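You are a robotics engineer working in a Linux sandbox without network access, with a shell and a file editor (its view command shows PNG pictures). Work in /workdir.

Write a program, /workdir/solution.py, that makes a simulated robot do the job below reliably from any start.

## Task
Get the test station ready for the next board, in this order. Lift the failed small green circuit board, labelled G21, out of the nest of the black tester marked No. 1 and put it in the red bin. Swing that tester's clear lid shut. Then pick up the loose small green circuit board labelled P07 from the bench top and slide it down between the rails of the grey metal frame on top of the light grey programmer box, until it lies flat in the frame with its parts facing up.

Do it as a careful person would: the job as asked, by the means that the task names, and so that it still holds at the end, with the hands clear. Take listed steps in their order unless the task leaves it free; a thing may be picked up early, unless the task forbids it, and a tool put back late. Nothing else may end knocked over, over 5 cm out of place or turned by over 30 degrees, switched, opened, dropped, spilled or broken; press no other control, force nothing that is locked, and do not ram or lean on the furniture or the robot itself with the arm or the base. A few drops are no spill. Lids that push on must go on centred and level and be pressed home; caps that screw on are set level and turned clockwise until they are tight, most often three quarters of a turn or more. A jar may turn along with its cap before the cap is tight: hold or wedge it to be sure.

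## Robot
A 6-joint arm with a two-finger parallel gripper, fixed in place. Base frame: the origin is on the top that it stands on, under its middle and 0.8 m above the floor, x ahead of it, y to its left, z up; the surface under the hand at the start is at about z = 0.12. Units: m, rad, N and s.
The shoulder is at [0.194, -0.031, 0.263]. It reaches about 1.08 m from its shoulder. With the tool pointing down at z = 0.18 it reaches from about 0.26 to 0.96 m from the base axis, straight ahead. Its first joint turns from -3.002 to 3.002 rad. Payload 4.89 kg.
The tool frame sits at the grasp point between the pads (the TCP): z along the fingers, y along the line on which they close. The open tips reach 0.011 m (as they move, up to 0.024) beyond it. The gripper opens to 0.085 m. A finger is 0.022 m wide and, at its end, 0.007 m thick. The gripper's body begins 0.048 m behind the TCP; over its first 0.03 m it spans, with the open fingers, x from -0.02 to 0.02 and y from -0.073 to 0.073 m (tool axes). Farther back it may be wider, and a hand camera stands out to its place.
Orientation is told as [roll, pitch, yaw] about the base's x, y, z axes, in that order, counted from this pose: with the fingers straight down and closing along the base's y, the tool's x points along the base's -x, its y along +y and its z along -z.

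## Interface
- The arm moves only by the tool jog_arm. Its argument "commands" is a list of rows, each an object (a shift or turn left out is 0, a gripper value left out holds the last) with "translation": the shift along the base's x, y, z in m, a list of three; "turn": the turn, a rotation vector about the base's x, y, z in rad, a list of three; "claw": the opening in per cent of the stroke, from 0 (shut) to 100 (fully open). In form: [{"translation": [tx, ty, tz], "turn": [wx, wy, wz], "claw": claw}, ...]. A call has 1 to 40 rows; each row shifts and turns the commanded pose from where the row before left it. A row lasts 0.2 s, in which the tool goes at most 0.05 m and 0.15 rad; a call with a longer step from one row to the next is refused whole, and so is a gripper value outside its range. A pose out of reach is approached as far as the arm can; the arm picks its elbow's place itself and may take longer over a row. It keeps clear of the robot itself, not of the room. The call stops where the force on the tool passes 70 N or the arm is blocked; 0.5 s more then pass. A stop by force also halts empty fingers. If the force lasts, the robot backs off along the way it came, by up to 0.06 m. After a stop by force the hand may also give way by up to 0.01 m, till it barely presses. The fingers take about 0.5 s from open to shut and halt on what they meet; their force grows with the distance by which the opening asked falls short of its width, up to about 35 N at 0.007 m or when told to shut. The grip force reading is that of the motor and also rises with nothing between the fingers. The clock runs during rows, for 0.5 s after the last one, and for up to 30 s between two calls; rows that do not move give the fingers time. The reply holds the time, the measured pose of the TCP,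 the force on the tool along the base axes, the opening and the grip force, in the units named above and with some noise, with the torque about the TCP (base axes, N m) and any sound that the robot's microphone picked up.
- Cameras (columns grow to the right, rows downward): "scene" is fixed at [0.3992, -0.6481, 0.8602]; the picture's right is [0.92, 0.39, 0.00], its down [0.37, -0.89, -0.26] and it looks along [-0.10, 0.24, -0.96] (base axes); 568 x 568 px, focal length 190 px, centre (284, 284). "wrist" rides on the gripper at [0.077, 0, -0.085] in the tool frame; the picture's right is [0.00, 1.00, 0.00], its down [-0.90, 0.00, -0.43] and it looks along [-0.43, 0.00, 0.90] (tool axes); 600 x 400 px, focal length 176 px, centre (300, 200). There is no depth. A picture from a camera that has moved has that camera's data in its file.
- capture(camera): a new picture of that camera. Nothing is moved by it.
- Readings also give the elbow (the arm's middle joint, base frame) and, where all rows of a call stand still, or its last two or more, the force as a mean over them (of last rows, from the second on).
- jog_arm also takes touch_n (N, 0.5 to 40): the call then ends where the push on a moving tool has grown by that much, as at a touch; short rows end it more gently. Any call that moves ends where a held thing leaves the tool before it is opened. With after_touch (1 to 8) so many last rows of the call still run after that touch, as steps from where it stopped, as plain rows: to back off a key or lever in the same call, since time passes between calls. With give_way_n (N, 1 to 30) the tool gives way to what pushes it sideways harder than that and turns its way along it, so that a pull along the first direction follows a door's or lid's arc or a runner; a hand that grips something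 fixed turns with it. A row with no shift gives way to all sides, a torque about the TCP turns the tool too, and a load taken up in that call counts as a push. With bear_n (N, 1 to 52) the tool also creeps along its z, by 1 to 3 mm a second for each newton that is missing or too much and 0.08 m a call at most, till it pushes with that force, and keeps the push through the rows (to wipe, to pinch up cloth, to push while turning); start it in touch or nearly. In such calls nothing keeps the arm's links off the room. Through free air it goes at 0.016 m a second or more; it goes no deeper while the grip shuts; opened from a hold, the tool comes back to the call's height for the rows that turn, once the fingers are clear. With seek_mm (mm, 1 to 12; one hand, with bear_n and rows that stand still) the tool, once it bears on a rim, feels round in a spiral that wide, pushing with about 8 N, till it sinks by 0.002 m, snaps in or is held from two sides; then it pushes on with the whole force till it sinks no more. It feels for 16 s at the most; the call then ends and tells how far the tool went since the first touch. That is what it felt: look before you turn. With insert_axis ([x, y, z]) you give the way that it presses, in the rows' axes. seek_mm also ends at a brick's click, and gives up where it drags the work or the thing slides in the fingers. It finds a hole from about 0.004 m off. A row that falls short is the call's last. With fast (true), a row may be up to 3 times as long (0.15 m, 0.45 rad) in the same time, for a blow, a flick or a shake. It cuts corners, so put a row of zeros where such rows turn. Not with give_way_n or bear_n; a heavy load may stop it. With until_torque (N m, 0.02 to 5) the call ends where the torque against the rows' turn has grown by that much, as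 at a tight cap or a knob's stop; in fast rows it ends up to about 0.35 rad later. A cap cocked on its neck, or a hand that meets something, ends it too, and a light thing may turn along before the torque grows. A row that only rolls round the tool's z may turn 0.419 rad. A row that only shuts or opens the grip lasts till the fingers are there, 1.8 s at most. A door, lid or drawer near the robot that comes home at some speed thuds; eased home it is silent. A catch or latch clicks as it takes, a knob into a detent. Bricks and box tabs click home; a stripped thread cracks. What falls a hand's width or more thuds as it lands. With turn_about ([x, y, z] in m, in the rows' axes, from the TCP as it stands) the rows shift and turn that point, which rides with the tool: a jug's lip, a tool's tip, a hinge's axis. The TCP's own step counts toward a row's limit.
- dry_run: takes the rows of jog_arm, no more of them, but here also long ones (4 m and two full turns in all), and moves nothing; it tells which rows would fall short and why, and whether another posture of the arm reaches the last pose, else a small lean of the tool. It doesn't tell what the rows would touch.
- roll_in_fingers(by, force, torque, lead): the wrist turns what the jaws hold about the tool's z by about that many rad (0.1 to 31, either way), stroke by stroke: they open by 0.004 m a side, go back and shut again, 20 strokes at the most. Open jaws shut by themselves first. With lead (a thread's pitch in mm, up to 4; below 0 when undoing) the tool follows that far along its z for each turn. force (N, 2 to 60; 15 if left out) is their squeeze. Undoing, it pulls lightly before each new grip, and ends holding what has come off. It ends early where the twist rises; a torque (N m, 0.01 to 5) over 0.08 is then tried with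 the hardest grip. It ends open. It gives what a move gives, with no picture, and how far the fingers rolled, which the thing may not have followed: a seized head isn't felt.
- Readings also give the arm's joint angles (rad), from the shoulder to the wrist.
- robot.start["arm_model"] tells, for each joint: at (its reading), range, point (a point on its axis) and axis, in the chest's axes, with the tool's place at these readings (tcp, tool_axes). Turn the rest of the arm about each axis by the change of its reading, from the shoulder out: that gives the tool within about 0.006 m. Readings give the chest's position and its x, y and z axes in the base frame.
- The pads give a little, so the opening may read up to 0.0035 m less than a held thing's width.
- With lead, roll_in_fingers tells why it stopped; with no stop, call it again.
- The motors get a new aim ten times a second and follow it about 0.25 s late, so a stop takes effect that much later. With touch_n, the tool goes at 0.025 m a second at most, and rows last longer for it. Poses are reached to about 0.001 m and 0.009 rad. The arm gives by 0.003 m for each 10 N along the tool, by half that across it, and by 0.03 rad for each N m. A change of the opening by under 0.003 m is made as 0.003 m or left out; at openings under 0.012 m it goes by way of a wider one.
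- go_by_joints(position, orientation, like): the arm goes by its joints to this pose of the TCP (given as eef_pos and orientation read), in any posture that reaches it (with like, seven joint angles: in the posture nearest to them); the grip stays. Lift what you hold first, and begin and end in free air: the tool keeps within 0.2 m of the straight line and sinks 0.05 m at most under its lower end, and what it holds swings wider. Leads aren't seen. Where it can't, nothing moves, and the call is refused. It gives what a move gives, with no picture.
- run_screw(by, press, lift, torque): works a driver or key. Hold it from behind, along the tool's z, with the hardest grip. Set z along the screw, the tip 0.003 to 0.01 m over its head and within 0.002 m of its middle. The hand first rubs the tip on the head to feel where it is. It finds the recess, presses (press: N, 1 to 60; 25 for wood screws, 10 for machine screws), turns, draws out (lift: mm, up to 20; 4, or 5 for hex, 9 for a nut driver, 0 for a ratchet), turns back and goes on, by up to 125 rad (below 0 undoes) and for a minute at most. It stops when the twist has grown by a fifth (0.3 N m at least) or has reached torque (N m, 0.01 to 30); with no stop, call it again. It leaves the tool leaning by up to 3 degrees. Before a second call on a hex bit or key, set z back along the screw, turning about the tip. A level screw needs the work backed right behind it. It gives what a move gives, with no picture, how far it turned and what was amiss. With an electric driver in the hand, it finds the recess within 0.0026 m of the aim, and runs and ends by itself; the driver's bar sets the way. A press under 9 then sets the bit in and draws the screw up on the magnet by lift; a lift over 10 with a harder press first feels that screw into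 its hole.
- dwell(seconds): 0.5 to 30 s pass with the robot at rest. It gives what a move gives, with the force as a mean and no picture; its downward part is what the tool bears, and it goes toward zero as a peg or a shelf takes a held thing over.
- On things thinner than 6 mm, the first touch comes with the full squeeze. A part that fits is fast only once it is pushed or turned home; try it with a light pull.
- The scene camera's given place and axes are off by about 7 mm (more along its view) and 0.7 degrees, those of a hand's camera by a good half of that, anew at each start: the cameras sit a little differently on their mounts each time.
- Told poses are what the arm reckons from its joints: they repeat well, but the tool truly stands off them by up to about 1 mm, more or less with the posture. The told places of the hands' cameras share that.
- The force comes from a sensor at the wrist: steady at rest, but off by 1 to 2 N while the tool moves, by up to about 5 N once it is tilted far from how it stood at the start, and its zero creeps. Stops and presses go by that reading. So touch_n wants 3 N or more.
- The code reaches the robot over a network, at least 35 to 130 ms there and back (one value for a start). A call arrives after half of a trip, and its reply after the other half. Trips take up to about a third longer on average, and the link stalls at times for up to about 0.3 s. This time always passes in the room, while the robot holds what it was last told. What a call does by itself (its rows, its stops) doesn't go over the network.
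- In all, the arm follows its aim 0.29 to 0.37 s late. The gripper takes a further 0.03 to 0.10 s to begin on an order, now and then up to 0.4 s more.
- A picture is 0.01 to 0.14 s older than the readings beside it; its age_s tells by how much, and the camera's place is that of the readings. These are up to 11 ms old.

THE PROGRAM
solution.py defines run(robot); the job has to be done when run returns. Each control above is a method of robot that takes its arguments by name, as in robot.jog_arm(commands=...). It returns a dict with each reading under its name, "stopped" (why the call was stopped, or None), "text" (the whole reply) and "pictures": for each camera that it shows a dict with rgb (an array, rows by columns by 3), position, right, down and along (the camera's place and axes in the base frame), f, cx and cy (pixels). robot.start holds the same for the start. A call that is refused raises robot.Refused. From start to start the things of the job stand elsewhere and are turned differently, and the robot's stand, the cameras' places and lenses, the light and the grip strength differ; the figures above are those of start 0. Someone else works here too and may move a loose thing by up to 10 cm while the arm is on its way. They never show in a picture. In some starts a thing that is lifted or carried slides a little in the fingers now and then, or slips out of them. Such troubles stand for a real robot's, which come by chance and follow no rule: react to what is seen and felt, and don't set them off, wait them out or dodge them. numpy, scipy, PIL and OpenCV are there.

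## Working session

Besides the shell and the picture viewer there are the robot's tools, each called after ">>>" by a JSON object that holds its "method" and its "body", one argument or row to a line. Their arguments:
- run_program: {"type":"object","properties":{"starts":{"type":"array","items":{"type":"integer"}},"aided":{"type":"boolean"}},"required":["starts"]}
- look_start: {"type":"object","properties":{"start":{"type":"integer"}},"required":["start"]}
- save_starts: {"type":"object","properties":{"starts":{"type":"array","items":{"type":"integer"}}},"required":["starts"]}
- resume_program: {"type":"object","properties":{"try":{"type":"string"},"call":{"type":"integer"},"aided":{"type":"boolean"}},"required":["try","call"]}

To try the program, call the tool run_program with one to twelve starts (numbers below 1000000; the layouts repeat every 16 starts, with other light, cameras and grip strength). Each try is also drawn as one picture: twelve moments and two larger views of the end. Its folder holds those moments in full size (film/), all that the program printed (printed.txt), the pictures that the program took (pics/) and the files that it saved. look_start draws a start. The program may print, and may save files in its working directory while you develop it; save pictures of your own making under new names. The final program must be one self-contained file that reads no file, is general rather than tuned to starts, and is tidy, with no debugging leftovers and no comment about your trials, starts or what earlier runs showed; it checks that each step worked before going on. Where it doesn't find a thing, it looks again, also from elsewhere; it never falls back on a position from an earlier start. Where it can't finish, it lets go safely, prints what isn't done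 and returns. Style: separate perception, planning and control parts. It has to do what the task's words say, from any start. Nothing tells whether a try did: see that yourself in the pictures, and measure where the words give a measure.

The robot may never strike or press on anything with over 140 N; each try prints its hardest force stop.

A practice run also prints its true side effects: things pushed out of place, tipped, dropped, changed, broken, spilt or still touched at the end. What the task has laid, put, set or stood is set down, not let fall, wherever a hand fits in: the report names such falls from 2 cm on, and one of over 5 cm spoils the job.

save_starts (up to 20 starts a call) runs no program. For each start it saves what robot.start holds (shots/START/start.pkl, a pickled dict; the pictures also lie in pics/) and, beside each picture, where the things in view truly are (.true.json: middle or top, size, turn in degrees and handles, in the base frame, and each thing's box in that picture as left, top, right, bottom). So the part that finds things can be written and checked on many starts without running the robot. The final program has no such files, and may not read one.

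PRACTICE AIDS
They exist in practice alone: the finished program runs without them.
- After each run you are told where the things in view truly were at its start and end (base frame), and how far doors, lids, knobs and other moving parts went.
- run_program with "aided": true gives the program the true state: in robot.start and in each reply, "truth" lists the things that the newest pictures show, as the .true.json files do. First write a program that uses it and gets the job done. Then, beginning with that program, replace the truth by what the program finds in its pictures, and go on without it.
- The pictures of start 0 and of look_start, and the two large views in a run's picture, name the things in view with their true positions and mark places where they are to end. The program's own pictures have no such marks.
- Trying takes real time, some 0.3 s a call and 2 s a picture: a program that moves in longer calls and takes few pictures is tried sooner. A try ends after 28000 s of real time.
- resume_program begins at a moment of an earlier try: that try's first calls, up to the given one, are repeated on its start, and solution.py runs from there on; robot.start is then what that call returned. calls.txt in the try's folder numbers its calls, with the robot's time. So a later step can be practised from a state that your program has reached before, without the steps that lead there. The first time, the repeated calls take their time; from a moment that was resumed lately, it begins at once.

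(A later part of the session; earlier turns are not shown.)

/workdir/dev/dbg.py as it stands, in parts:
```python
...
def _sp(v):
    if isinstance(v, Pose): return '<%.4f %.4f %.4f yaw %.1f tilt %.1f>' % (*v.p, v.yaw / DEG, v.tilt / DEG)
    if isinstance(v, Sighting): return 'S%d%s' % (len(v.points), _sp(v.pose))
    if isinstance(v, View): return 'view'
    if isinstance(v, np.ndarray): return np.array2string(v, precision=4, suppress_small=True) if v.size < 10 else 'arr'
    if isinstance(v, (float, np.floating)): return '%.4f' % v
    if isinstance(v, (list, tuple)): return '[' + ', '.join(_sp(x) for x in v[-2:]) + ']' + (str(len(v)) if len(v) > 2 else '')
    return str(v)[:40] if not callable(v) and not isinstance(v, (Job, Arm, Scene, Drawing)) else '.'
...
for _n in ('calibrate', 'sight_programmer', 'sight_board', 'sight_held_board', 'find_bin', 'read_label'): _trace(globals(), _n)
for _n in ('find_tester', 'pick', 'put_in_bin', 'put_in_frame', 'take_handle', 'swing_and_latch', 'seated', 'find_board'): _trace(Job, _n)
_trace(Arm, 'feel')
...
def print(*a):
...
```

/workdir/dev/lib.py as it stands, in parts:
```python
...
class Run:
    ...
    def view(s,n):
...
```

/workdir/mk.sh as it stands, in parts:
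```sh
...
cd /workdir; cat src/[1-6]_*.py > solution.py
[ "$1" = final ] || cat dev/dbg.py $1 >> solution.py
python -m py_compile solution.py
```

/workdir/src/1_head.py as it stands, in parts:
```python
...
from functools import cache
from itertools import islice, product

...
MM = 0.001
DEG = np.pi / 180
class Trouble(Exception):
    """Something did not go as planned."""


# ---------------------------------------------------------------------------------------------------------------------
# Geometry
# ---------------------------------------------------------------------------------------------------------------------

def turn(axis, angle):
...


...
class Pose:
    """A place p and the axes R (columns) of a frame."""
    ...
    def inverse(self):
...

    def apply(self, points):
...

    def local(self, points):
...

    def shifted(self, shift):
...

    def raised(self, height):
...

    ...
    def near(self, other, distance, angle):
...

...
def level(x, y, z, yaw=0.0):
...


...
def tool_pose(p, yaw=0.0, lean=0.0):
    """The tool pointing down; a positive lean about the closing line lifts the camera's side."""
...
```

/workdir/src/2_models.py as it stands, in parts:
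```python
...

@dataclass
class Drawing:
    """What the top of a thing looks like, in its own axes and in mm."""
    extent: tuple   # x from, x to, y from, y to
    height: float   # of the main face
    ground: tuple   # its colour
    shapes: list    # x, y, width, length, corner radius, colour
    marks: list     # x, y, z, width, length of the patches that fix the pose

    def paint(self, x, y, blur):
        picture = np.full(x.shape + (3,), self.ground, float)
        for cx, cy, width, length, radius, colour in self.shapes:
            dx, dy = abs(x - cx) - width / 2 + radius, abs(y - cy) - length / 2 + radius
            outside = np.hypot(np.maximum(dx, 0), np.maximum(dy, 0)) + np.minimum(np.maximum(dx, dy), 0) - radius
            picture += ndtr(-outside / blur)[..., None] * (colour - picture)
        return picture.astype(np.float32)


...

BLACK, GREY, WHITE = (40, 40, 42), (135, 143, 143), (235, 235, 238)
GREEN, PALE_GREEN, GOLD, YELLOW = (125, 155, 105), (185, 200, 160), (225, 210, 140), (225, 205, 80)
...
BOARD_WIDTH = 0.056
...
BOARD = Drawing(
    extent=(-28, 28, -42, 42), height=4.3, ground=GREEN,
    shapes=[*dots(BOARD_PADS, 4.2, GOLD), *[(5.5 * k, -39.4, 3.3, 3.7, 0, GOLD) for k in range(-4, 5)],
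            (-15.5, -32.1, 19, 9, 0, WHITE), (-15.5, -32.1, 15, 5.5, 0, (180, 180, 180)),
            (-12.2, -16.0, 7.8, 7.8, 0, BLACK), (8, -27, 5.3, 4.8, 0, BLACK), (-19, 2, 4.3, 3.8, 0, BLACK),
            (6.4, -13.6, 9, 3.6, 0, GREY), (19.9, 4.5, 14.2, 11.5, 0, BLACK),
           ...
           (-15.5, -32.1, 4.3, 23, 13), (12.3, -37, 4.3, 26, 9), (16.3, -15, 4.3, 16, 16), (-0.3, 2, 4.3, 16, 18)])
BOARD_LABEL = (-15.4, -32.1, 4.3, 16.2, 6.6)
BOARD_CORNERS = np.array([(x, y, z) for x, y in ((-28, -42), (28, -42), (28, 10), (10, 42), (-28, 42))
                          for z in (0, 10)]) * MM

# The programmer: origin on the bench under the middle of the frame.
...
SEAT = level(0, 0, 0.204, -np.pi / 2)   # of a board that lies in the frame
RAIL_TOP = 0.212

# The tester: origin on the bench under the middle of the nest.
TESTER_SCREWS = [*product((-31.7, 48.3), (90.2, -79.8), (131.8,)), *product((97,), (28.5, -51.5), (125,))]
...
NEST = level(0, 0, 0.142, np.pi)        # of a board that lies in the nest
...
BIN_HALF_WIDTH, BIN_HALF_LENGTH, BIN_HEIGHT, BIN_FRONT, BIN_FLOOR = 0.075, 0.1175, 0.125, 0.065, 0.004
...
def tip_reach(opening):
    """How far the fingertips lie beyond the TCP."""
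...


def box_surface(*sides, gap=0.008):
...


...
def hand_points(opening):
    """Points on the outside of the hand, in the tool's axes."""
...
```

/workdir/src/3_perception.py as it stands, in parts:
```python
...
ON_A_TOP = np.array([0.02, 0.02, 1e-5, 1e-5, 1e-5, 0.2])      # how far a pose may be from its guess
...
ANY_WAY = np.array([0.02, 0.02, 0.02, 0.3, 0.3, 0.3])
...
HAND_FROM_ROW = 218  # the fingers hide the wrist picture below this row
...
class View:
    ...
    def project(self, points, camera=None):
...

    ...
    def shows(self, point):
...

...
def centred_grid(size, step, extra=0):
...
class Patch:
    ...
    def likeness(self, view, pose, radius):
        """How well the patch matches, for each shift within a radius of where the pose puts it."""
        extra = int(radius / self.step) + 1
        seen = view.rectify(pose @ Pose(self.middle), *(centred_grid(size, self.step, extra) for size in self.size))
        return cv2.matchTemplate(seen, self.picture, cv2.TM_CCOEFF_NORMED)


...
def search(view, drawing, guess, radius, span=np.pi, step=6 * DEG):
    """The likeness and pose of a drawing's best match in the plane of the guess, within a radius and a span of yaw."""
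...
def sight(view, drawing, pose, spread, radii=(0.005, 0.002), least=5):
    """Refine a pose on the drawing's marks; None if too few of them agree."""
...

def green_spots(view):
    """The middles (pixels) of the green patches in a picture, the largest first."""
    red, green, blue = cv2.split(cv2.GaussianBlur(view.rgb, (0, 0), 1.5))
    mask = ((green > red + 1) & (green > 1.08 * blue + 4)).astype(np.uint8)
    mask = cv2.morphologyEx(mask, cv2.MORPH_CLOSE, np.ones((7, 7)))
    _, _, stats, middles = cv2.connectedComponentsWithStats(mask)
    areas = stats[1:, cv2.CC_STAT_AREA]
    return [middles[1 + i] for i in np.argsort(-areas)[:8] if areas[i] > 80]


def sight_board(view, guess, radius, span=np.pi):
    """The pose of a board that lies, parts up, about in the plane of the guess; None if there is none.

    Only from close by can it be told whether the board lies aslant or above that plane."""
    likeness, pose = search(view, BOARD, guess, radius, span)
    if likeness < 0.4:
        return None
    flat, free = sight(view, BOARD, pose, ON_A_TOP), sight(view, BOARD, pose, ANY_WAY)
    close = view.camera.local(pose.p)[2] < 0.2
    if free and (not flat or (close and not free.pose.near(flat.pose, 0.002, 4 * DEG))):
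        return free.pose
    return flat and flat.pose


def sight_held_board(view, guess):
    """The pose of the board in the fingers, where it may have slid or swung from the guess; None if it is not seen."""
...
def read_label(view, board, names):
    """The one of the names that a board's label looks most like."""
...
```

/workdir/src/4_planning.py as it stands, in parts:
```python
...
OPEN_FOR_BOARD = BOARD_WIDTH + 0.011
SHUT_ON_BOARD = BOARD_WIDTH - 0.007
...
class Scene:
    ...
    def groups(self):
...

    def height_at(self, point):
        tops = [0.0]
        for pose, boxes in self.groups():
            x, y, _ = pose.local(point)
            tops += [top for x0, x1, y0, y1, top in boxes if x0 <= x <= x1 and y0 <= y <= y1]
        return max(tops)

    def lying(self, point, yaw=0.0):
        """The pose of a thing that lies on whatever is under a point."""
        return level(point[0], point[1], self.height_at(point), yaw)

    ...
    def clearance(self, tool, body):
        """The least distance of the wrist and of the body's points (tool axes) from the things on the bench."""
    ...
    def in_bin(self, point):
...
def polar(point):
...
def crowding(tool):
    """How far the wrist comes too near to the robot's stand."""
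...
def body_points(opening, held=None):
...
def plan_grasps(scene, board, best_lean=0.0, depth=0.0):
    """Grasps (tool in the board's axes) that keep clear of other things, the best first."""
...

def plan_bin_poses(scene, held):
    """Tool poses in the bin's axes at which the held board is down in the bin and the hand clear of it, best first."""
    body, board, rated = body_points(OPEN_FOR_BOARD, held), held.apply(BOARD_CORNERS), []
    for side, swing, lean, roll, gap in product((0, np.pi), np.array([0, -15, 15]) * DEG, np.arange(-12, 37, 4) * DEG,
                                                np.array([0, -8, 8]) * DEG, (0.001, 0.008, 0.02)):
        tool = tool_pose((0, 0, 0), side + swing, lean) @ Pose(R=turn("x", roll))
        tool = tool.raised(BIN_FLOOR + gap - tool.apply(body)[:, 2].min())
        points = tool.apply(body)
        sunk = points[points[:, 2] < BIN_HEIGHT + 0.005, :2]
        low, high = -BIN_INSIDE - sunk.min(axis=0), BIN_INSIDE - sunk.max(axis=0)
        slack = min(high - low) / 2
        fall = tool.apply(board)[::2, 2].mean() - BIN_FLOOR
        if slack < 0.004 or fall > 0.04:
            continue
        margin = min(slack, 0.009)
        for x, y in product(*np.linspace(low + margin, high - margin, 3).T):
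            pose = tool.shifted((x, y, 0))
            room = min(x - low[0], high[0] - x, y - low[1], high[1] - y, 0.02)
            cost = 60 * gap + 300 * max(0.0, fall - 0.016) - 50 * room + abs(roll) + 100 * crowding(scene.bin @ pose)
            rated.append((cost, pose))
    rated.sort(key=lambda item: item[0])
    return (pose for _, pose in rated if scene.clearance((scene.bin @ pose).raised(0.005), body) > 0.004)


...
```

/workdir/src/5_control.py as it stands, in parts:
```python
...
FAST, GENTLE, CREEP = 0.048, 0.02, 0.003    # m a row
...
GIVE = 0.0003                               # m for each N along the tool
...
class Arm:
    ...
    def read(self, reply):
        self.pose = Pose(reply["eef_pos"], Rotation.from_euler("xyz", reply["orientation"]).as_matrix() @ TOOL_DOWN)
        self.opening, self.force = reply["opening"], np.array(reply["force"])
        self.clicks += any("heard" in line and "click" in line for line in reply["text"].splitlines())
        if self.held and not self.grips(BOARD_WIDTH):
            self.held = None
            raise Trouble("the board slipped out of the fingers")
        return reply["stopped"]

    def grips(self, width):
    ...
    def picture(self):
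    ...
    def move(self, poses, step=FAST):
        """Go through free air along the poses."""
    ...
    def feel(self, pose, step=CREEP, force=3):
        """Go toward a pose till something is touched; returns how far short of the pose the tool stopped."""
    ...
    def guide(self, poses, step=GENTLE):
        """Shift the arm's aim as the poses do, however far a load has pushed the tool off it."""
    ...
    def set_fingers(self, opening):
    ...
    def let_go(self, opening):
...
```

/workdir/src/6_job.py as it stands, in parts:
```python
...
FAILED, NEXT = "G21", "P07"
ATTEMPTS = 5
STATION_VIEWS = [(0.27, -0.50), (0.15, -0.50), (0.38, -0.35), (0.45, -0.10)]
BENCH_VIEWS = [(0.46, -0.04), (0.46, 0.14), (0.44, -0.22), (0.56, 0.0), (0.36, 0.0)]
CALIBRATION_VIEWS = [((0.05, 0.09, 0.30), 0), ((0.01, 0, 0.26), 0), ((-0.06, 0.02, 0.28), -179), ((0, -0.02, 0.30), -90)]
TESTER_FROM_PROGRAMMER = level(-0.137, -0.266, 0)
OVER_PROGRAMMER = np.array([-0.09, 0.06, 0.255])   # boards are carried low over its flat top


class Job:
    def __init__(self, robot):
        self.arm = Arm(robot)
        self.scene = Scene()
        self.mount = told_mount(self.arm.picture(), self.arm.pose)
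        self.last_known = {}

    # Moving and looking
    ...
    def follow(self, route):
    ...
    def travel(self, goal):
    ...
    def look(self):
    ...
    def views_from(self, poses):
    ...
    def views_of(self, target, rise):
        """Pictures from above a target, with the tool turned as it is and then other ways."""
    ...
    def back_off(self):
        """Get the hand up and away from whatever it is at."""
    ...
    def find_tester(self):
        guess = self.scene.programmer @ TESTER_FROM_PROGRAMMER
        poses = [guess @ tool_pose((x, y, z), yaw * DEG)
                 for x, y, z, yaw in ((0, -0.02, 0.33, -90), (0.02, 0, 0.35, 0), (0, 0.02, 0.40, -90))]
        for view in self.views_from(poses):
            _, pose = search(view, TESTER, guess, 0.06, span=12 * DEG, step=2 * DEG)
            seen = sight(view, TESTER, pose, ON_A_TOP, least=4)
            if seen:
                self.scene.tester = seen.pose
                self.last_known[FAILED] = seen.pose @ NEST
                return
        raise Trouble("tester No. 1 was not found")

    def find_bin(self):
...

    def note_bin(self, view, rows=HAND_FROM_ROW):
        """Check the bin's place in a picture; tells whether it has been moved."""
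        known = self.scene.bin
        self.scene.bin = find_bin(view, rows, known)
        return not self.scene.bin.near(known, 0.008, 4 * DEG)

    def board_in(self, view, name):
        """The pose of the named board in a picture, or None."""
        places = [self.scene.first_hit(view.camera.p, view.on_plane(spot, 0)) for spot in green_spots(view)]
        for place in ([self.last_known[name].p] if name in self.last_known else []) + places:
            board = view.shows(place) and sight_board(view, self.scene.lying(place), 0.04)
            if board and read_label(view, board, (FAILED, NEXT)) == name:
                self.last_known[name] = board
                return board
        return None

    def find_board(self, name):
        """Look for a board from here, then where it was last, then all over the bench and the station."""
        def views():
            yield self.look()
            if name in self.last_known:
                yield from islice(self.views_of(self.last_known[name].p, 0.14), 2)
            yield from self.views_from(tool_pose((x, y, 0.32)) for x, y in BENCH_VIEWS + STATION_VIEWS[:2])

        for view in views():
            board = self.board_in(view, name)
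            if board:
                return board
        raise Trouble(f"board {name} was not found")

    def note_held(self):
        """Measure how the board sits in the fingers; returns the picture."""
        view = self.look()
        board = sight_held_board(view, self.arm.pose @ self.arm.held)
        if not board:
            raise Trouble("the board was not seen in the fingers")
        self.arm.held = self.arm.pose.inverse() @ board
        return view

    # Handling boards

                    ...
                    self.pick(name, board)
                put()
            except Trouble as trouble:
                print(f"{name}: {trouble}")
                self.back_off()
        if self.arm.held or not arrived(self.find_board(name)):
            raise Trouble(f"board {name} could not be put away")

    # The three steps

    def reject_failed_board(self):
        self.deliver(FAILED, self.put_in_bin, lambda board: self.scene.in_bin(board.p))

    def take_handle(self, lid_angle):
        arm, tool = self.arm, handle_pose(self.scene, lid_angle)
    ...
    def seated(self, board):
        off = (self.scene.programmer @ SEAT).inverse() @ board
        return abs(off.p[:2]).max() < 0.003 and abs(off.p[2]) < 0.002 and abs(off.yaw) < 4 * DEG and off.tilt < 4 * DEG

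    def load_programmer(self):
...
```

View /workdir/view/a.png

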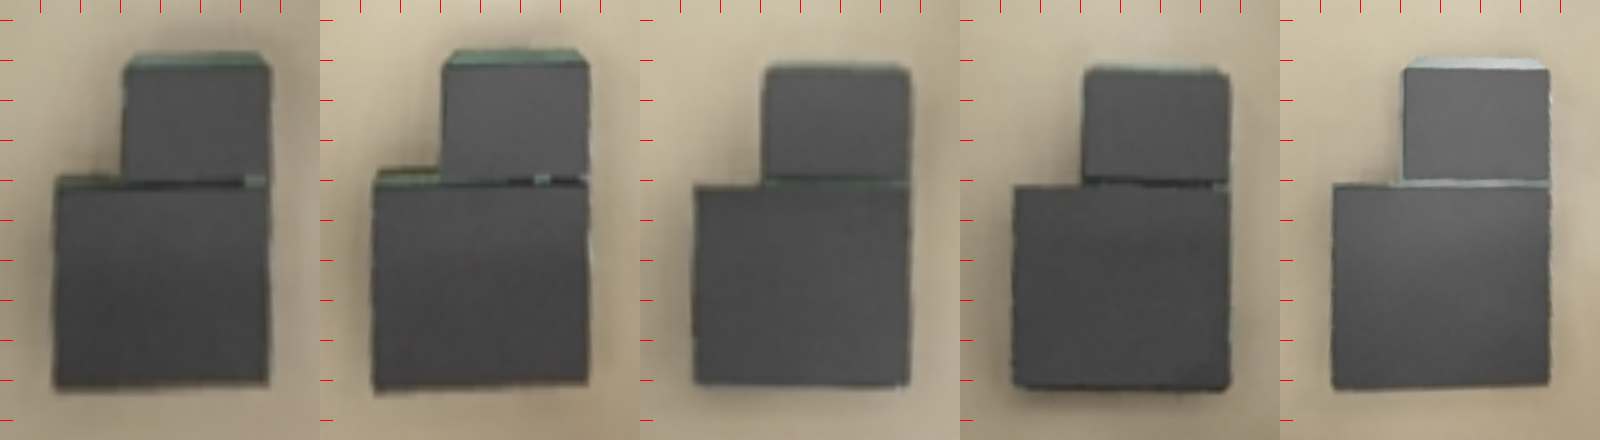

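```bash
cd /workdir && python - <<'E'
p='src/2_models.py'; s=open(p).read()
s=s.replace('''BOARD_LABEL = (''','''# A board that lies face down, a little aslant on its speaker: origin on the top under its middle, y as before.
BOARD_BACK = Drawing(
    extent=(-35, 35, -49, 48), height=8, ground=PALE,
    shapes=[(0.25, -16.25, 54.5, 51.5, 0, BLACK), (9, 24.5, 37, 30, 0, BLACK)],
    marks=[(x, y, 8.6 + 0.105 * y, 16, 16)
           for x, y in ((-27, -42), (27.5, -42), (-27, 9.5), (-9.5, 9.5), (-9.5, 39.5), (27.5, 39.5))])
BOARD_LABEL = (''')
s=s.replace("BLACK, GREY, WHITE = (40, 40, 42), (135, 143, 143), (235, 235, 238)","BLACK, GREY, PALE, WHITE = (40, 40, 42), (135, 143, 143), (180, 172, 155), (235, 235, 238)")
s=s.replace("@dataclass\nclass Drawing:","@dataclass(eq=False)\nclass Drawing:")
open(p,'w').write(s)

p='src/3_perception.py'; s=open(p).read()
a=s.index('def green_spots'); b=s.index('def sight_board')
s=s[:a]+'''def plan_view(view, height_at, xs, ys):
    """The picture as if taken from straight above, given the heights of the tops."""
    points = np.dstack(np.meshgrid(xs, ys))
    pixels = view.project(np.dstack([points, height_at(points) + 0.005])).astype(np.float32)
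    return cv2.remap(view.rgb, pixels, None, cv2.INTER_LINEAR, borderValue=GREY)


def spot(view, drawing, height_at, least):
    """Rough poses at which a small thing may lie on the tops below the camera, the likeliest first."""
    step = 3 * MM
    xs, ys = view.camera.p[:2, None] + centred_grid(0.66, step / 2)
    plan = cv2.pyrDown(plan_view(view, height_at, xs, ys))
    x0, x1, y0, y1 = drawing.extent
    grid = centred_grid(np.hypot(x1 - x0, y1 - y0), step / MM)
    yaws, maps = np.arange(0, 360, 9) * DEG, []
    for yaw in yaws:
        x, y = np.moveaxis(np.dstack(np.meshgrid(grid, grid)) @ turn("z", yaw)[:2, :2], 2, 0)
        inside = ((x0 < x) & (x < x1) & (y0 < y) & (y < y1)).astype(np.uint8)
        maps.append(cv2.matchTemplate(plan, drawing.paint(x, y, step / MM), cv2.TM_CCOEFF_NORMED, mask=inside))
    maps = np.nan_to_num(maps, posinf=0)
    best = maps.max(axis=0)
    peaks = np.argwhere((best > least) & (best == cv2.dilate(best, np.ones((15, 15)))))
    poses = []
    for row, column in sorted(peaks, key=lambda cell: -best[tuple(cell)])[:6]:
        x, y = xs[2 * column + len(grid) - 1], ys[2 * row + len(grid) - 1]
        poses.append(level(x, y, height_at((x, y)), yaws[maps[:, row, column].argmax()]))
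        poses[-1].score = best[row, column]
    return poses


'''+s[b:]
s=s.replace('''def sight_board(view, guess, radius, span=np.pi):
    """The pose of a board that lies, parts up, about in the plane of the guess; None if there is none.
''','''def sight_board(view, side, guess, radius, span=12 * DEG):
    """The pose of a board that shows a side and lies about in the plane of the guess; None if there is none.
''')
s=s.replace("likeness, pose = search(view, BOARD, guess, radius, span)","likeness, pose = search(view, side, guess, radius, span)")
s=s.replace("sight(view, BOARD, pose, ON_A_TOP), sight(view, BOARD, pose, ANY_WAY)","sight(view, side, pose, ON_A_TOP), sight(view, side, pose, ANY_WAY)")
open(p,'w').write(s)

p='src/4_planning.py'; s=open(p).read()
a=s.index('    def height_at'); b=s.index('    def lying')
s=s[:a]+'''    def height_at(self, points):
        """The height of the top under each point; only its x and y count."""
        points = np.asarray(points)[..., :2]
        heights = np.zeros(points.shape[:-1])
        for pose, boxes in self.groups():
            x, y = np.moveaxis((points - pose.p[:2]) @ pose.R[:2, :2], -1, 0)
            for x0, x1, y0, y1, top in boxes:
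                heights = np.maximum(heights, top * ((x0 <= x) & (x <= x1) & (y0 <= y) & (y <= y1)))
        return heights

'''+s[b:]
open(p,'w').write(s)
E
cat > dev/t_spot.py <<'E'
exec(open('/workdir/dev/lib.py').read())
from multiprocessing import Pool
cv2.setNumThreads(1)
def one(a):
    d,n=a; R=Run(d); v=R.view(n); out=[]
    tr=[t for t in (v.truth or []) if t['name']=='circuit board' and t['centre'][2]<0.41]
    for side,nm,least in ((BOARD,'F',0.35),(BOARD_BACK,'B',0.6)):
        t0=time.time(); ps=spot(v,side,R.scene.height_at,least); dt=time.time()-t0
        hit=set()
        for p in ps:
            k=[i for i,t in enumerate(tr) if np.hypot(*(np.array(t['centre'][:2])-p.p[:2]))<0.02 and ((t.get('tilt') or 0)>90)==(nm=='B')]
            b=sight_board(v,side,p,0.015)
            lk=search(v,side,p,0.015,12*DEG)[0]
            hit|=set(k)
            if k or b: out.append(f'{d} {n} {nm} {"TRUE" if k else "FALSE"} s={p.score:.2f} lk={lk:.2f} {"seen" if b else "unseen"} {p.p} d={np.linalg.norm(v.camera.p-p.p):.2f} dt={dt:.1f}')
        for i,t in enumerate(tr):
            c=np.array(t['centre'])
            if i not in hit and ((t.get('tilt') or 0)>90)==(nm=='B') and v.shows(c) and abs(c[:2]-v.camera.p[:2]).max()<0.27 and abs(c[2]-0.005-R.scene.height_at(c))<0.012:
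                out.append(f'{d} {n} {nm} MISS {c} px {v.project(c).round()} d={np.linalg.norm(v.camera.p-c):.2f}')
    return out
if __name__=='__main__':
    jobs=[(d,n) for d in sys.argv[1:] for n in Run(d).ids[:26]]
    with Pool() as P:
        for o in P.imap(one,jobs):
            for l in o: print(l)
E
nproc; time python dev/t_spot.py 016_start4 012_start6 012_start5 012_start1 012_start2 012_start3 > /tmp/spot.txt; grep -c TRUE /tmp/spot.txt; grep -v TRUE /tmp/spot.txt | head -50; grep TRUE /tmp/spot.txt | sort -t= -k2 | awk 'NR<25'; grep 'TRUE' /tmp/spot.txt | grep ' B '
```

```text
2
114
012_start6 61 F MISS [ 0.48  -0.054  0.009] px [375. 172.] d=0.43
012_start6 70 F MISS [ 0.48  -0.054  0.009] px [375. 173.] d=0.43
012_start6 79 F MISS [ 0.387 -0.236  0.005] px [409. 201.] d=0.51
012_start6 94 F MISS [ 0.48  -0.054  0.009] px [374. 173.] d=0.43
012_start1 6 F MISS [ 0.305 -0.236  0.005] px [382. 178.] d=0.44
012_start1 30 F MISS [ 0.064 -0.778  0.147] px [297. 203.] d=0.18
012_start2 9 F MISS [ 0.42  -0.197  0.005] px [423. 211.] d=0.46
012_start2 32 F MISS [ 0.164 -0.728  0.147] px [296. 241.] d=0.15
012_start3 30 F MISS [ 0.164 -0.778  0.147] px [299. 204.] d=0.18
012_start3 32 F MISS [ 0.164 -0.778  0.147] px [298. 234.] d=0.15
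012_start3 42 F MISS [ 0.405 -0.171  0.005] px [249. 278.] d=0.40
012_start3 46 F MISS [ 0.405 -0.171  0.005] px [249. 276.] d=0.40
012_start3 68 F MISS [0.359 0.027 0.009] px [ 77. 155.] d=0.25
012_start3 70 F MISS [0.359 0.027 0.009] px [ 10. 167.] d=0.23
012_start3 76 F MISS [0.359 0.027 0.009] px [ 29. 163.] d=0.23
012_start5 49 F TRUE s=0.53 lk=0.58 seen [0.4987 0.1413 0.004 ] d=0.34 dt=0.9
012_start1 32 F TRUE s=0.54 lk=0.50 seen [ 0.0639 -0.7816  0.142 ] d=0.15 dt=0.7
012_start5 32 F TRUE s=0.54 lk=0.50 seen [ 0.1134 -0.7321  0.142 ] d=0.16 dt=0.8
012_start2 6 F TRUE s=0.54 lk=0.51 unseen [ 0.4227 -0.1843  0.    ] d=0.45 dt=0.8
012_start5 46 F TRUE s=0.54 lk=0.62 seen [0.4999 0.1417 0.004 ] d=0.30 dt=0.8
012_start1 72 F TRUE s=0.55 lk=0.42 unseen [ 0.461  -0.0105  0.004 ] d=0.35 dt=0.7
016_start4 20 F TRUE s=0.55 lk=0.44 seen [ 0.3681 -0.2399  0.    ] d=0.14 dt=0.8
012_start6 32 F TRUE s=0.55 lk=0.48 seen [ 0.1136 -0.7822  0.142 ] d=0.15 dt=0.8
012_start2 30 F TRUE s=0.56 lk=0.55 seen [ 0.1633 -0.7298  0.142 ] d=0.18 dt=0.8
012_start5 30 F TRUE s=0.57 lk=0.53 seen [ 0.1141 -0.7323  0.142 ] d=0.18 dt=0.8
012_start3 66 F TRUE s=0.58 lk=0.57 seen [0.3558 0.0247 0.004 ] d=0.45 dt=0.8
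012_start6 3 F TRUE s=0.58 lk=0.63 seen [ 0.1115 -0.781   0.142 ] d=0.48 dt=0.8
012_start2 3 F TRUE s=0.58 lk=0.63 seen [ 0.1651 -0.7309  0.142 ] d=0.45 dt=0.8
012_start6 30 F TRUE s=0.59 lk=0.56 seen [ 0.1128 -0.7825  0.142 ] d=0.17 dt=0.8
012_start5 3 F TRUE s=0.59 lk=0.62 seen [ 0.1119 -0.7298  0.142 ] d=0.46 dt=0.7
012_start3 3 F TRUE s=0.59 lk=0.62 seen [ 0.1635 -0.7814  0.142 ] d=0.49 dt=0.8
012_start1 68 F TRUE s=0.59 lk=0.63 unseen [ 0.4518 -0.0018  0.004 ] d=0.52 dt=0.7
016_start4 32 F TRUE s=0.61 lk=0.53 unseen [ 0.3692 -0.2417  0.    ] d=0.25 dt=0.8
012_start6 91 F TRUE s=0.61 lk=0.66 seen [ 0.4828 -0.0538  0.004 ] d=0.44 dt=0.7
012_start6 76 F TRUE s=0.62 lk=0.62 seen [ 0.4819 -0.0533  0.004 ] d=0.44 dt=0.8
012_start1 64 F TRUE s=0.62 lk=0.64 seen [ 0.452  -0.0017  0.004 ] d=0.46 dt=0.7
012_start1 3 F TRUE s=0.63 lk=0.65 seen [ 0.307  -0.2367  0.    ] d=0.60 dt=0.8
012_start3 62 F TRUE s=0.63 lk=0.65 seen [0.3581 0.0242 0.004 ] d=0.47 dt=0.8
012_start2 49 F TRUE s=0.63 lk=0.68 seen [0.2999 0.0946 0.004 ] d=0.34 dt=0.8
016_start4 5 B TRUE s=0.97 lk=0.96 seen [ 0.3825 -0.1033  0.    ] d=0.41 dt=0.7
016_start4 8 B TRUE s=0.97 lk=0.96 seen [ 0.3836 -0.1041  0.    ] d=0.42 dt=0.7
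016_start4 11 B TRUE s=0.94 lk=0.95 seen [ 0.3825 -0.1063  0.    ] d=0.34 dt=0.7
016_start4 14 B TRUE s=0.95 lk=0.94 unseen [ 0.3831 -0.1022  0.    ] d=0.24 dt=0.8
016_start4 17 B TRUE s=0.93 lk=0.92 unseen [ 0.3828 -0.1024  0.    ] d=0.18 dt=0.7
016_start4 20 B TRUE s=0.90 lk=0.89 unseen [ 0.3831 -0.1019  0.    ] d=0.15 dt=0.7
016_start4 26 B TRUE s=0.93 lk=0.93 seen [ 0.3811 -0.1036  0.    ] d=0.24 dt=0.7
016_start4 29 B TRUE s=0.90 lk=0.89 seen [ 0.3833 -0.1004  0.    ] d=0.18 dt=0.7
016_start4 32 B TRUE s=0.88 lk=0.87 unseen [ 0.3842 -0.1007  0.    ] d=0.15 dt=0.7
016_start4 38 B TRUE s=0.93 lk=0.91 unseen [ 0.3833 -0.101   0.    ] d=0.14 dt=0.7
real	2m9.595s
user	4m15.237s
sys	0m1.869s
```

```bash
cd /workdir && cat > dev/t_lab.py <<'E'
exec(open('/workdir/dev/lib.py').read())
rows=[]
for d in ['011_start0']+[f'012_start{i}' for i in range(1,7)]:
    R=Run(d); first=None
    for n in R.ids[:26]:
        v=R.view(n)
        for t in v.truth or []:
            if t['name']!='circuit board' or t['centre'][2]>0.41 or (t.get('tilt') or 0)>20: continue
            c=np.array(t['centre'])
            if not v.shows(c): continue
            g=level(c[0],c[1],c[2]-0.005,t['yaw']*DEG)
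            b=sight_board(v,BOARD,g,0.01)
            if not b: continue
            name='G21' if (abs(c[2]-0.147)<0.003 or abs(c[2]-0.009)<0.002) else 'P07' if (c[2]<0.007 or abs(c[2]-0.209)<0.002) else None
            if name: rows.append((np.linalg.norm(v.camera.p-c),name,read_label(v,b,('G21','P07'))==name))
rows.sort()
for lo,hi in ((0,.15),(.15,.2),(.2,.3),(.3,.4),(.4,.5),(.5,.8)):
    print(lo,hi,[(nm,sum(r[2] for r in rows if lo<=r[0]<hi and r[1]==nm),sum(1 for r in rows if lo<=r[0]<hi and r[1]==nm)) for nm in ('G21','P07')])
E
python dev/t_lab.py; for d in runs/011_start0 runs/012_start[12356]; do echo $d; grep -B2 -A2 heard $d/log.txt | grep -v pic | cut -c1-200 | tail -5; done
```

```text
runs/011_start0
  #55 t=88.3 n=1 [0.1195, -0.7262, 0.2241] [0, -20, -90] F[0.6, -4.3, 2.1] op 0.008 
  #56 t=89.2 n=1 [0.119, -0.726, 0.2226] [0, -20, -90] F[-0.4, -4.1, 2.7] op 0.008 
  #57 t=90.1 n=1 [0.1182, -0.7263, 0.2204] [0, -20, -90] F[-0.2, -3.8, 4.0] op 0.008 heard: click
  #58 t=91.0 n=1 [0.1181, -0.7263, 0.2203] [0, -20, -90] F[0.9, -3.9, 1.2] op 0.008 
swing_and_latch(2.2340) -> True
runs/012_start1
  #56 t=96.6 n=1 [0.0192, -0.7745, 0.2204] [0, -20, -90] F[-1.0, 1.9, 2.5] op 0.0076 
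  #57 t=97.6 n=1 [0.0183, -0.7746, 0.2184] [0, -20, -90] F[0.0, 2.2, 2.3] op 0.0076 
  #58 t=98.5 n=1 [0.0176, -0.7744, 0.2172] [0, -20, -90] F[1.1, 3.5, 5.2] op 0.0076 heard: click
  #59 t=99.5 n=1 [0.0175, -0.7744, 0.217] [0, -20, -90] F[2.4, 2.8, 4.0] op 0.0076 
swing_and_latch(2.2340) -> True
runs/012_start2
  #58 t=93.8 n=1 [0.1208, -0.7243, 0.2236] [0, -20, -90] F[2.7, 2.5, 2.7] op 0.0081 
  #59 t=94.8 n=1 [0.1204, -0.7243, 0.2232] [0, -20, -90] F[3.4, 2.5, 5.7] op 0.0081 
  #60 t=95.7 n=1 [0.1192, -0.7242, 0.2199] [0, -20, -90] F[3.1, -0.2, 4.2] op 0.0075 heard: click
  #61 t=96.6 n=1 [0.1192, -0.7242, 0.2198] [0, -20, -90] F[3.8, 1.9, 3.4] op 0.0075 
swing_and_latch(2.2340) -> True
runs/012_start3
  #54 t=88.6 n=1 [0.1196, -0.7743, 0.224] [0, -20, -90] F[-0.1, 3.5, -0.4] op 0.008 
  #55 t=89.5 n=1 [0.1192, -0.7742, 0.2234] [0, -20, -90] F[0.0, 3.9, 1.7] op 0.008 
  #56 t=90.4 n=1 [0.1183, -0.7742, 0.2202] [0, -20, -90] F[0.1, 3.1, 1.1] op 0.008 heard: click
  #57 t=91.3 n=1 [0.1182, -0.7742, 0.2201] [0, -20, -90] F[-0.1, 3.0, 0.9] op 0.008 
swing_and_latch(2.2340) -> True
runs/012_start5
  #58 t=99.8 n=1 [0.0702, -0.7247, 0.2211] [0, -20, -90] F[2.6, -0.9, 2.6] op 0.0075 
  #59 t=100.8 n=1 [0.0697, -0.7246, 0.2199] [0, -20, -90] F[3.0, -1.5, 3.2] op 0.0075 
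  #60 t=101.8 n=1 [0.0689, -0.7247, 0.2176] [0, -20, -90] F[2.8, -1.2, 3.7] op 0.0075 heard: click
  #61 t=102.8 n=1 [0.0689, -0.7247, 0.2175] [0, -20, -90] F[1.4, 0.2, 1.0] op 0.0075 
swing_and_latch(2.2340) -> True
runs/012_start6
  #54 t=88.8 n=1 [0.0699, -0.7742, 0.2231] [0, -21, -90] F[0.6, -4.7, -2.1] op 0.0076 
  #55 t=89.7 n=1 [0.069, -0.7744, 0.2207] [0, -21, -90] F[-1.0, -3.9, -1.2] op 0.0076 
  #56 t=90.6 n=1 [0.0682, -0.7742, 0.2194] [0, -21, -90] F[-0.4, -3.9, -1.3] op 0.0076 heard: click
swing_and_latch(2.2340) -> True
  #57 t=92.1 n=1 [0.068, -0.7742, 0.219] [0, -21, -90] F[0.2, 0.8, -1.0] op 0.0264 Traceback (most recent call last):
  File "/workdir/dev/t_lab.py", line 4, in <module>
    R=Run(d); first=None
  File "<string>", line 16, in __init__
FileNotFoundError: [Errno 2] No such file or directory: '/workdir/runs/011_start0/data.pkl'
```

```bash
cd /workdir && sed -i "s/\['011_start0'\]+//" dev/t_lab.py && python dev/t_lab.py
```

```text
0 0.15 [('G21', 5, 5), ('P07', 2, 2)]
0.15 0.2 [('G21', 7, 7), ('P07', 10, 10)]
0.2 0.3 [('G21', 14, 16), ('P07', 0, 0)]
0.3 0.4 [('G21', 11, 12), ('P07', 7, 7)]
0.4 0.5 [('G21', 12, 12), ('P07', 31, 32)]
0.5 0.8 [('G21', 2, 2), ('P07', 14, 14)]
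```

```bash
cd /workdir && cp -r src src_v1 && python - <<'E'
def sub(p,*pairs):
    s=open(p).read()
    for a,b in pairs:
        assert s.count(a)==1,(p,a,s.count(a))
        s=s.replace(a,b)
    open(p,'w').write(s)
def between(p,a,b,new):
    s=open(p).read(); i=s.index(a); j=s.index(b,i) if b else len(s)
    open(p,'w').write(s[:i]+new+s[j:])

# models
between('src/2_models.py','# A board that lies face down','BOARD_LABEL = (','')
sub('src/2_models.py',
 ('''    marks: list     # x, y, z, width, length of the patches that fix the pose
''','''    marks: list     # x, y, z, width, length of the patches that fix the pose
    channels: int = 3   # how many of red, green and blue tell it from its surroundings
'''),
 ('''        return picture.astype(np.float32)
''','''        return picture[..., :self.channels].astype(np.float32)
'''),
 ("BLACK, GREY, PALE, WHITE = (40, 40, 42), (135, 143, 143), (180, 172, 155), (235, 235, 238)","BLACK, GREY, WHITE = (40, 40, 42), (135, 143, 143), (235, 235, 238)"),
 ('''BOARD_CORNERS = np.array([(x, y, z) for x, y in ((-28, -42), (28, -42), (28, 10), (10, 42), (-28, 42))
                          for z in (0, 10)]) * MM
''','''BOARD_CORNERS = np.array([*product((-28, 28), (-42, 42), (0, 10))]) * MM

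# A board that lies face down, aslant on its speaker: origin on the top under its middle, y toward the speaker.
BOARD_BACK = Drawing(
    extent=(-35, 35, -49, 48), height=8, ground=WHITE, channels=1,
    shapes=[(0.25, -16.25, 54.5, 51.5, 0, BLACK), (9, 24.5, 37, 30, 0, BLACK)], marks=[])
BACK_SLANT = 6 * DEG
'''),
 ("RAIL_TOP = 0.212\n","RAIL_TOP = 0.212\nFLAT_TOP = np.array([-0.10, 0.075, 0.200])  # the middle of the free part of the case's top\n"),
)

# perception
sub('src/3_perception.py',
 ("return cv2.matchTemplate(seen, self.picture, cv2.TM_CCOEFF_NORMED)","return cv2.matchTemplate(seen[..., :self.picture.shape[2]], self.picture, cv2.TM_CCOEFF_NORMED)"),
 ("plan = cv2.pyrDown(plan_view(view, height_at, xs, ys))","plan = cv2.pyrDown(plan_view(view, height_at, xs, ys))[..., :drawing.channels]"),
 ("        poses[-1].score = best[row, column]\n",""),
 ('''    likeness, pose = search(view, side, guess, radius, span)
''','''    likeness, pose = search(view, side, guess, radius, span=15 * DEG, step=3 * DEG)
    if side is BOARD_BACK:
        return pose if likeness > 0.82 else None
'''),
 ("def sight_board(view, side, guess, radius, span=12 * DEG):","def sight_board(view, side, guess, radius):"),
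 ('''def sight_board(view, side''','''@dataclass
class Board:
    pose: Pose
    side: Drawing = BOARD   # the one that faces up


def spot_boards(view, height_at):
    for side, least in ((BOARD, 0.4), (BOARD_BACK, 0.75)):
        yield from (Board(pose, side) for pose in spot(view, side, height_at, least))


def sight_board(view, side'''),
)

# planning
sub('src/4_planning.py',
 ('''def plan_bin_poses(''','''def plan_slide_goals(scene, board):
    """Places to which a board that lies too close to something can be slid so as to be grasped, the nearest first."""
    outline = box_surface((-0.026, 0.026), (-0.04, 0.04), (0, 0))
    height = scene.height_at(board.p)
    for distance, direction in product((0.03, 0.05, 0.08), np.arange(0, 360, 30) * DEG):
        way = [board.shifted(part * distance * turn("z", direction)[:, 0]) for part in (0.25, 0.5, 0.75, 1)]
        free = all(scene.height_at(pose.apply(outline)).max() <= height + 0.001 for pose in way)
        if free and scene.height_at(way[-1].apply(outline)).min() > height - 0.015 and plan_grasps(scene, way[-1]):
            yield way[-1]


def plan_touches(scene, board, goal):
    """Poses (in a board's axes) of the shut fingers on it, clear of other things at both ends of a slide."""
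    body, rated = hand_points(0), []
    for x, yaw, lean in product((0, -0.016, 0.016), np.arange(0, 360, 45) * DEG, np.array([0, 12, 24]) * DEG):
        touch = tool_pose((x, -0.01, 0.007), yaw, lean) @ Pose((0, 0, -tip_reach(0)))
        room = min(scene.clearance((pose @ touch).raised(0.015), body) for pose in (board, goal))
        if room > 0.004:
            rated.append((lean / (12 * DEG) + 50 * abs(x) - 100 * min(room, 0.015) + 100 * crowding(board @ touch), touch))
    return [touch for _, touch in sorted(rated, key=lambda item: item[0])]


def plan_topples(scene, held):
    """Tool poses at which a board held face down stands on end on the programmer, about to topple onto its back."""
    body, rated = body_points(OPEN_FOR_BOARD), []
    for end, yaw in product((1, -1), np.arange(0, 360, 15) * DEG):
        landing = scene.programmer @ level(*FLAT_TOP, yaw)
        standing = Pose(R=turn("x", end * 105 * DEG - BACK_SLANT))
        corners = standing.apply(BOARD_CORNERS)
        foot = corners[corners[:, 2].argmin()] * (0, 1, 1)
        tool = landing @ standing.shifted((0, end * 0.042, 0) - foot) @ held.inverse()
        if scene.clearance(tool, body) > 0.004 and tool.R[2, 2] < -0.05:
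            outward = tool.R[:2, 2] @ turn("z", polar(tool.p)[1])[:2, 0]
            rated.append((tool.R[2, 2] - outward, tool))
    return [tool for _, tool in sorted(rated, key=lambda item: item[0])]


def plan_bin_poses('''),
)

# job
sub('src/6_job.py',
 ('''ATTEMPTS = 5
''','''ATTEMPTS = 5
ROUNDS = 12     # of finding, fetching and putting, for each board
'''),
 ("OVER_PROGRAMMER = np.array([-0.09, 0.06, 0.255])   # boards are carried low over its flat top\n",""),
 ("        self.last_known = {}\n","        self.boards = {}    # where each was last\n"),
 ("self.last_known[FAILED] = seen.pose @ NEST","self.boards[FAILED] = Board(seen.pose @ NEST)"),
)
between('src/6_job.py','    def note_bin(','    # The three steps','''    def note_bin(self, view, rows=HAND_FROM_ROW):
        """Check the bin's place in a picture; tells whether it has been moved."""
        known = self.scene.bin
        self.scene.bin = find_bin(view, rows, known)
        return not self.scene.bin.near(known, 0.008, 4 * DEG)

    def name_of(self, view, board):
        """Which board this is: by its label from close by, else by where the boards were last, if that tells."""
        if board.side is BOARD and view.camera.local(board.pose.p)[2] < 0.19:
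            return read_label(view, board.pose, (FAILED, NEXT))
        for name, known in self.boards.items():
            if known.side is board.side and known.pose.near(board.pose, 0.02, 20 * DEG):
                return name
        return read_label(view, board.pose, (FAILED, NEXT)) if board.side is BOARD else None

    def board_in(self, view, name):
        """The named board in a picture, or None."""
        known = [self.boards[name]] if name in self.boards and view.shows(self.boards[name].pose.p) else []
        for guess in chain(known, spot_boards(view, self.scene.height_at)):
            pose = sight_board(view, guess.side, self.scene.lying(guess.pose.p, guess.pose.yaw), 0.025)
            if pose and self.name_of(view, Board(pose, guess.side)) in (name, None):
                self.boards[name] = Board(pose, guess.side)
                return self.boards[name]
        return None

    def find_board(self, name):
        """Look for a board from here, then where it was last, then all over the bench and the station."""
        def views():
            yield self.look()
            if name in self.boards:
                yield from islice(self.views_of(self.boards[name].pose.p, 0.14), 2)
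            for yaw in (0, -np.pi / 2):
                yield from self.views_from(tool_pose((x, y, 0.32), yaw) for x, y in SEARCH_VIEWS)

        for view in views():
            board = self.board_in(view, name)
            if board:
                return board
        raise Trouble(f"board {name} was not found")

    def note_held(self, name):
        """Measure how a board with its parts up sits in the fingers; returns the picture."""
        view = self.look()
        if self.boards[name].side is BOARD:
            board = sight_held_board(view, self.arm.pose @ self.arm.held)
            if not board:
                raise Trouble("the board was not seen in the fingers")
            self.arm.held = self.arm.pose.inverse() @ board
        return view

    # Handling boards

    def approach(self, name, holds, opening):
        """Go over a board for the first hold (the tool in its axes) that is in reach, and sight it from there.

        Returns the hold, or None if none is in reach."""
        board = self.boards[name]
        self.arm.set_fingers(opening)
        for hold in holds[:15]:
            route = self.route((board.pose @ hold).raised(0.06), then=[board.pose @ hold])
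            if route:
                break
        else:
            return None
        self.follow(route[:-1])
        if board.pose.p[2] < BIN_HEIGHT and self.note_bin(self.look()):
            if self.scene.clearance((board.pose @ hold).raised(0.015), body_points(opening)) < 0.004:
                raise Trouble("the bin is in the way")
        return hold

    def pick(self, name):
        """Take a board by its long edges and lift it clear; tells whether there was room for that."""
        arm, board = self.arm, self.boards[name]
        in_nest = board.pose.near(self.scene.tester @ NEST, 0.008, 8 * DEG)
        lean = -12 * DEG if name == FAILED else 0 if board.side is BOARD else -36 * DEG
        grasp = self.approach(name, plan_grasps(self.scene, board.pose, lean, 0.004 if in_nest else 0), OPEN_FOR_BOARD)
        if not grasp:
            return False
        for height in (0.06, 0.02):
            arm.move([(board.pose @ grasp).raised(height)], GENTLE)
            view = self.look()
            board.pose = sight_board(view, board.side, self.scene.lying(board.pose.p, board.pose.yaw), 0.015)
            if not board.pose or self.name_of(view, board) != name:
                del self.boards[name]
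                raise Trouble(f"board {name} is not where it was seen")
        tool = board.pose @ grasp
        arm.move([tool.raised(0.012)], GENTLE)
        closing = tip_reach(BOARD_WIDTH) - tip_reach(OPEN_FOR_BOARD)
        if in_nest:
            short = arm.feel(tool)
        else:
            short = arm.feel(tool.raised(-closing - 0.003)) - 0.003
            arm.move([arm.pose.raised(closing + 0.0004)])
        if short > 0.003:
            raise Trouble(f"the fingers did not get down beside board {name}")
        arm.set_fingers(SHUT_ON_BOARD)
        if not arm.grips(BOARD_WIDTH):
            raise Trouble(f"the fingers missed board {name}")
        arm.held = arm.pose.inverse() @ board.pose
        arm.move([arm.pose.raised(0.03)], 2 * CREEP)
        self.note_held(name)
        return True

    def slide(self, name, goals):
        """Press the shut fingertips lightly on a board and slide it to the first of the goals that allows it."""
        arm, board = self.arm, self.boards[name]
        for goal in goals:
            touch = self.approach(name, plan_touches(self.scene, board.pose, goal), 0)
            if touch:
                break
        else:
            raise Trouble(f"there is no room to get at board {name}")
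        arm.move([(board.pose @ touch).raised(0.02)], GENTLE)
        arm.feel((board.pose @ touch).raised(-0.008))
        pressing = arm.pose.raised(-GIVE * 3)
        arm.guide([arm.pose, pressing, pressing.shifted((goal.p - board.pose.p) * (1, 1, 0))], 2 * CREEP)
        arm.move([arm.pose.raised(0.06)], GENTLE)
        board.pose = goal

    def set_down(self, name, tool, gap=0.015):
        """Lower the held board to a pose of the tool, or till it touches within a gap above that, and let go."""
        arm = self.arm
        if arm.feel(tool, 2 * CREEP, force=4) > gap:
            raise Trouble("something was touched on the way down")
        board = arm.pose @ arm.held
        self.boards[name].pose = self.scene.lying(board.p, board.yaw)
        arm.let_go(OPEN_FOR_BOARD)

    def carry_over_programmer(self):
        """Take the held board low over the programmer's flat top, from where it can't fall far."""
        if not self.travel(Pose(self.scene.programmer.apply(FLAT_TOP), self.arm.pose.R).raised(0.055)):
            raise Trouble("there is no way over the programmer")

    def put_in_bin(self):
        arm, scene = self.arm, self.scene
        if scene.tester.local(arm.pose.p)[1] < 0.2:
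            self.carry_over_programmer()
        for _ in range(ATTEMPTS):
            planned_for = arm.held
            for place in islice(plan_bin_poses(scene, arm.held), 25):
                tool = scene.bin @ place
                route = self.route(tool.raised(BIN_HEIGHT + 0.03), then=[tool])
                if route:
                    break
            else:
                raise Trouble("the hand does not get into the bin")
            self.follow(route)
            view = self.note_held(FAILED)
            board_from_row = view.project((arm.pose @ arm.held).apply(BOARD_CORNERS))[:, 1].min()
            bin_moved = self.note_bin(view, int(min(board_from_row - 4, HAND_FROM_ROW)))
            if not bin_moved and arm.held.near(planned_for, 0.004, 5 * DEG):
                break
        self.set_down(FAILED, tool)
        arm.move([arm.pose.raised(BIN_HEIGHT + 0.03)], GENTLE)
        self.note_bin(self.look())

    def turn_over(self):
        """Stand the face-down board on end on the programmer and let it topple onto its back.

        If this grasp doesn't allow that, the board is laid there, where there is room for a better one."""
        arm = self.arm
        for tool in plan_topples(self.scene, arm.held)[:12]:
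            away = (tool @ Pose((0, 0, -0.07))).raised(0.02)
            route = self.route(tool.raised(0.03), then=[tool, away])
            if route:
                self.follow(route)
                self.set_down(NEXT, tool.raised(-0.015), gap=0.03)
                self.boards[NEXT] = Board(self.scene.lying(self.scene.programmer.apply(FLAT_TOP)))
                arm.move([away], GENTLE)
                return
        for yaw in arm.pose.yaw - (arm.pose @ arm.held).yaw + np.array([0, 90, -90, 180]) * DEG:
            tool = self.scene.programmer @ level(*FLAT_TOP, yaw) @ arm.held.inverse()
            if self.travel(tool.raised(0.03)):
                self.set_down(NEXT, tool.raised(-0.005))
                arm.move([arm.pose.raised(0.06)], GENTLE)
                return
        raise Trouble("there is no way to turn the board over")

    def put_in_frame(self):
        arm, scene = self.arm, self.scene

        def over_seat(height):
            """The tool with the board level over the frame and the fingertips at a height over the rails."""
            tool = scene.programmer @ SEAT @ arm.held.inverse()
            return tool.raised(RAIL_TOP + height - tool.apply(hand_points(BOARD_WIDTH))[:, 2].min())

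        if self.boards[NEXT].side is BOARD_BACK:
            return self.turn_over()
        if not self.travel(over_seat(0.025)):
            raise Trouble("there is no way to the frame")
        for _ in range(ATTEMPTS):
            self.note_held(NEXT)
            arm.move([over_seat(0.006)], 2 * CREEP)
            short = arm.feel(over_seat(-0.002))
            self.note_held(NEXT)
            off = (scene.programmer @ SEAT).inverse() @ arm.pose @ arm.held
            if short < 0.005 and np.hypot(*off.p[:2]) < 0.0008 and abs(off.yaw) < 0.7 * DEG and off.tilt < 4 * DEG:
                break
            arm.move([arm.pose.raised(0.008)], 2 * CREEP)
        else:
            raise Trouble("the board could not be lined up with the frame")
        self.boards[NEXT].pose = scene.programmer @ SEAT
        arm.let_go(BOARD_WIDTH + 0.007)
        arm.move([arm.pose.raised(0.05)], GENTLE)

    def fetch(self, name):
        """Take a board, or else slide it into the frame on whose rails it lies, or to where it can be taken."""
        board, seat = self.boards[name], self.scene.programmer @ SEAT
        if name == NEXT and board.side is BOARD and board.pose.near(seat, 0.02, 12 * DEG):
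            self.slide(name, [seat])
        elif not self.pick(name):
            self.slide(name, islice(plan_slide_goals(self.scene, board.pose), 5))

    def deliver(self, name, put, arrived):
        """Fetch a board and put it away, until it is seen to have arrived."""
        for _ in range(ROUNDS):
            try:
                if not self.arm.held:
                    if arrived(self.find_board(name)):
                        return
                    self.fetch(name)
                if self.arm.held:
                    put()
            except Trouble as trouble:
                print(f"{name}: {trouble}")
                if isinstance(trouble, Slip):
                    self.boards[name].pose = self.scene.lying(self.arm.pose.p)
                self.back_off()
        raise Trouble(f"board {name} could not be put away")

''')
sub('src/6_job.py',
 ("lambda board: self.scene.in_bin(board.p))","lambda board: self.scene.in_bin(board.pose.p))"),
 ('''        off = (self.scene.programmer @ SEAT).inverse() @ board
        return abs(off.p[:2]).max() < 0.003 and abs(off.p[2]) < 0.002 and abs(off.yaw) < 4 * DEG and off.tilt < 4 * DEG
''','''        off = (self.scene.programmer @ SEAT).inverse() @ board.pose
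        return (board.side is BOARD and abs(off.p[:2]).max() < 0.003 and abs(off.p[2]) < 0.002
                and abs(off.yaw) < 4 * DEG and off.tilt < 4 * DEG)
'''),
 ("CALIBRATION_VIEWS =","SEARCH_VIEWS = BENCH_VIEWS + STATION_VIEWS[:3] + [(0.15, -0.70), (0.52, -0.55), (0.28, -0.22)]\nCALIBRATION_VIEWS ="),
)
sub('src/1_head.py',("from itertools import islice, product","from itertools import chain, islice, product"),
 ('''    """Something did not go as planned."""
''','''    """Something did not go as planned."""


class Slip(Trouble):
    """The held board has left the fingers."""
'''))
sub('src/5_control.py',('raise Trouble("the board slipped out','raise Slip("the board slipped out'))
sub('dev/dbg.py',("    if isinstance(v, View): return 'view'","    if isinstance(v, View): return 'view'\n    if isinstance(v, Board): return ('F' if v.side is BOARD else 'B') + _sp(v.pose)"),
 ("'seated', 'find_board')","'seated', 'find_board', 'slide', 'turn_over')"))
E
./mk.sh && echo ok
```

```text
ok
```

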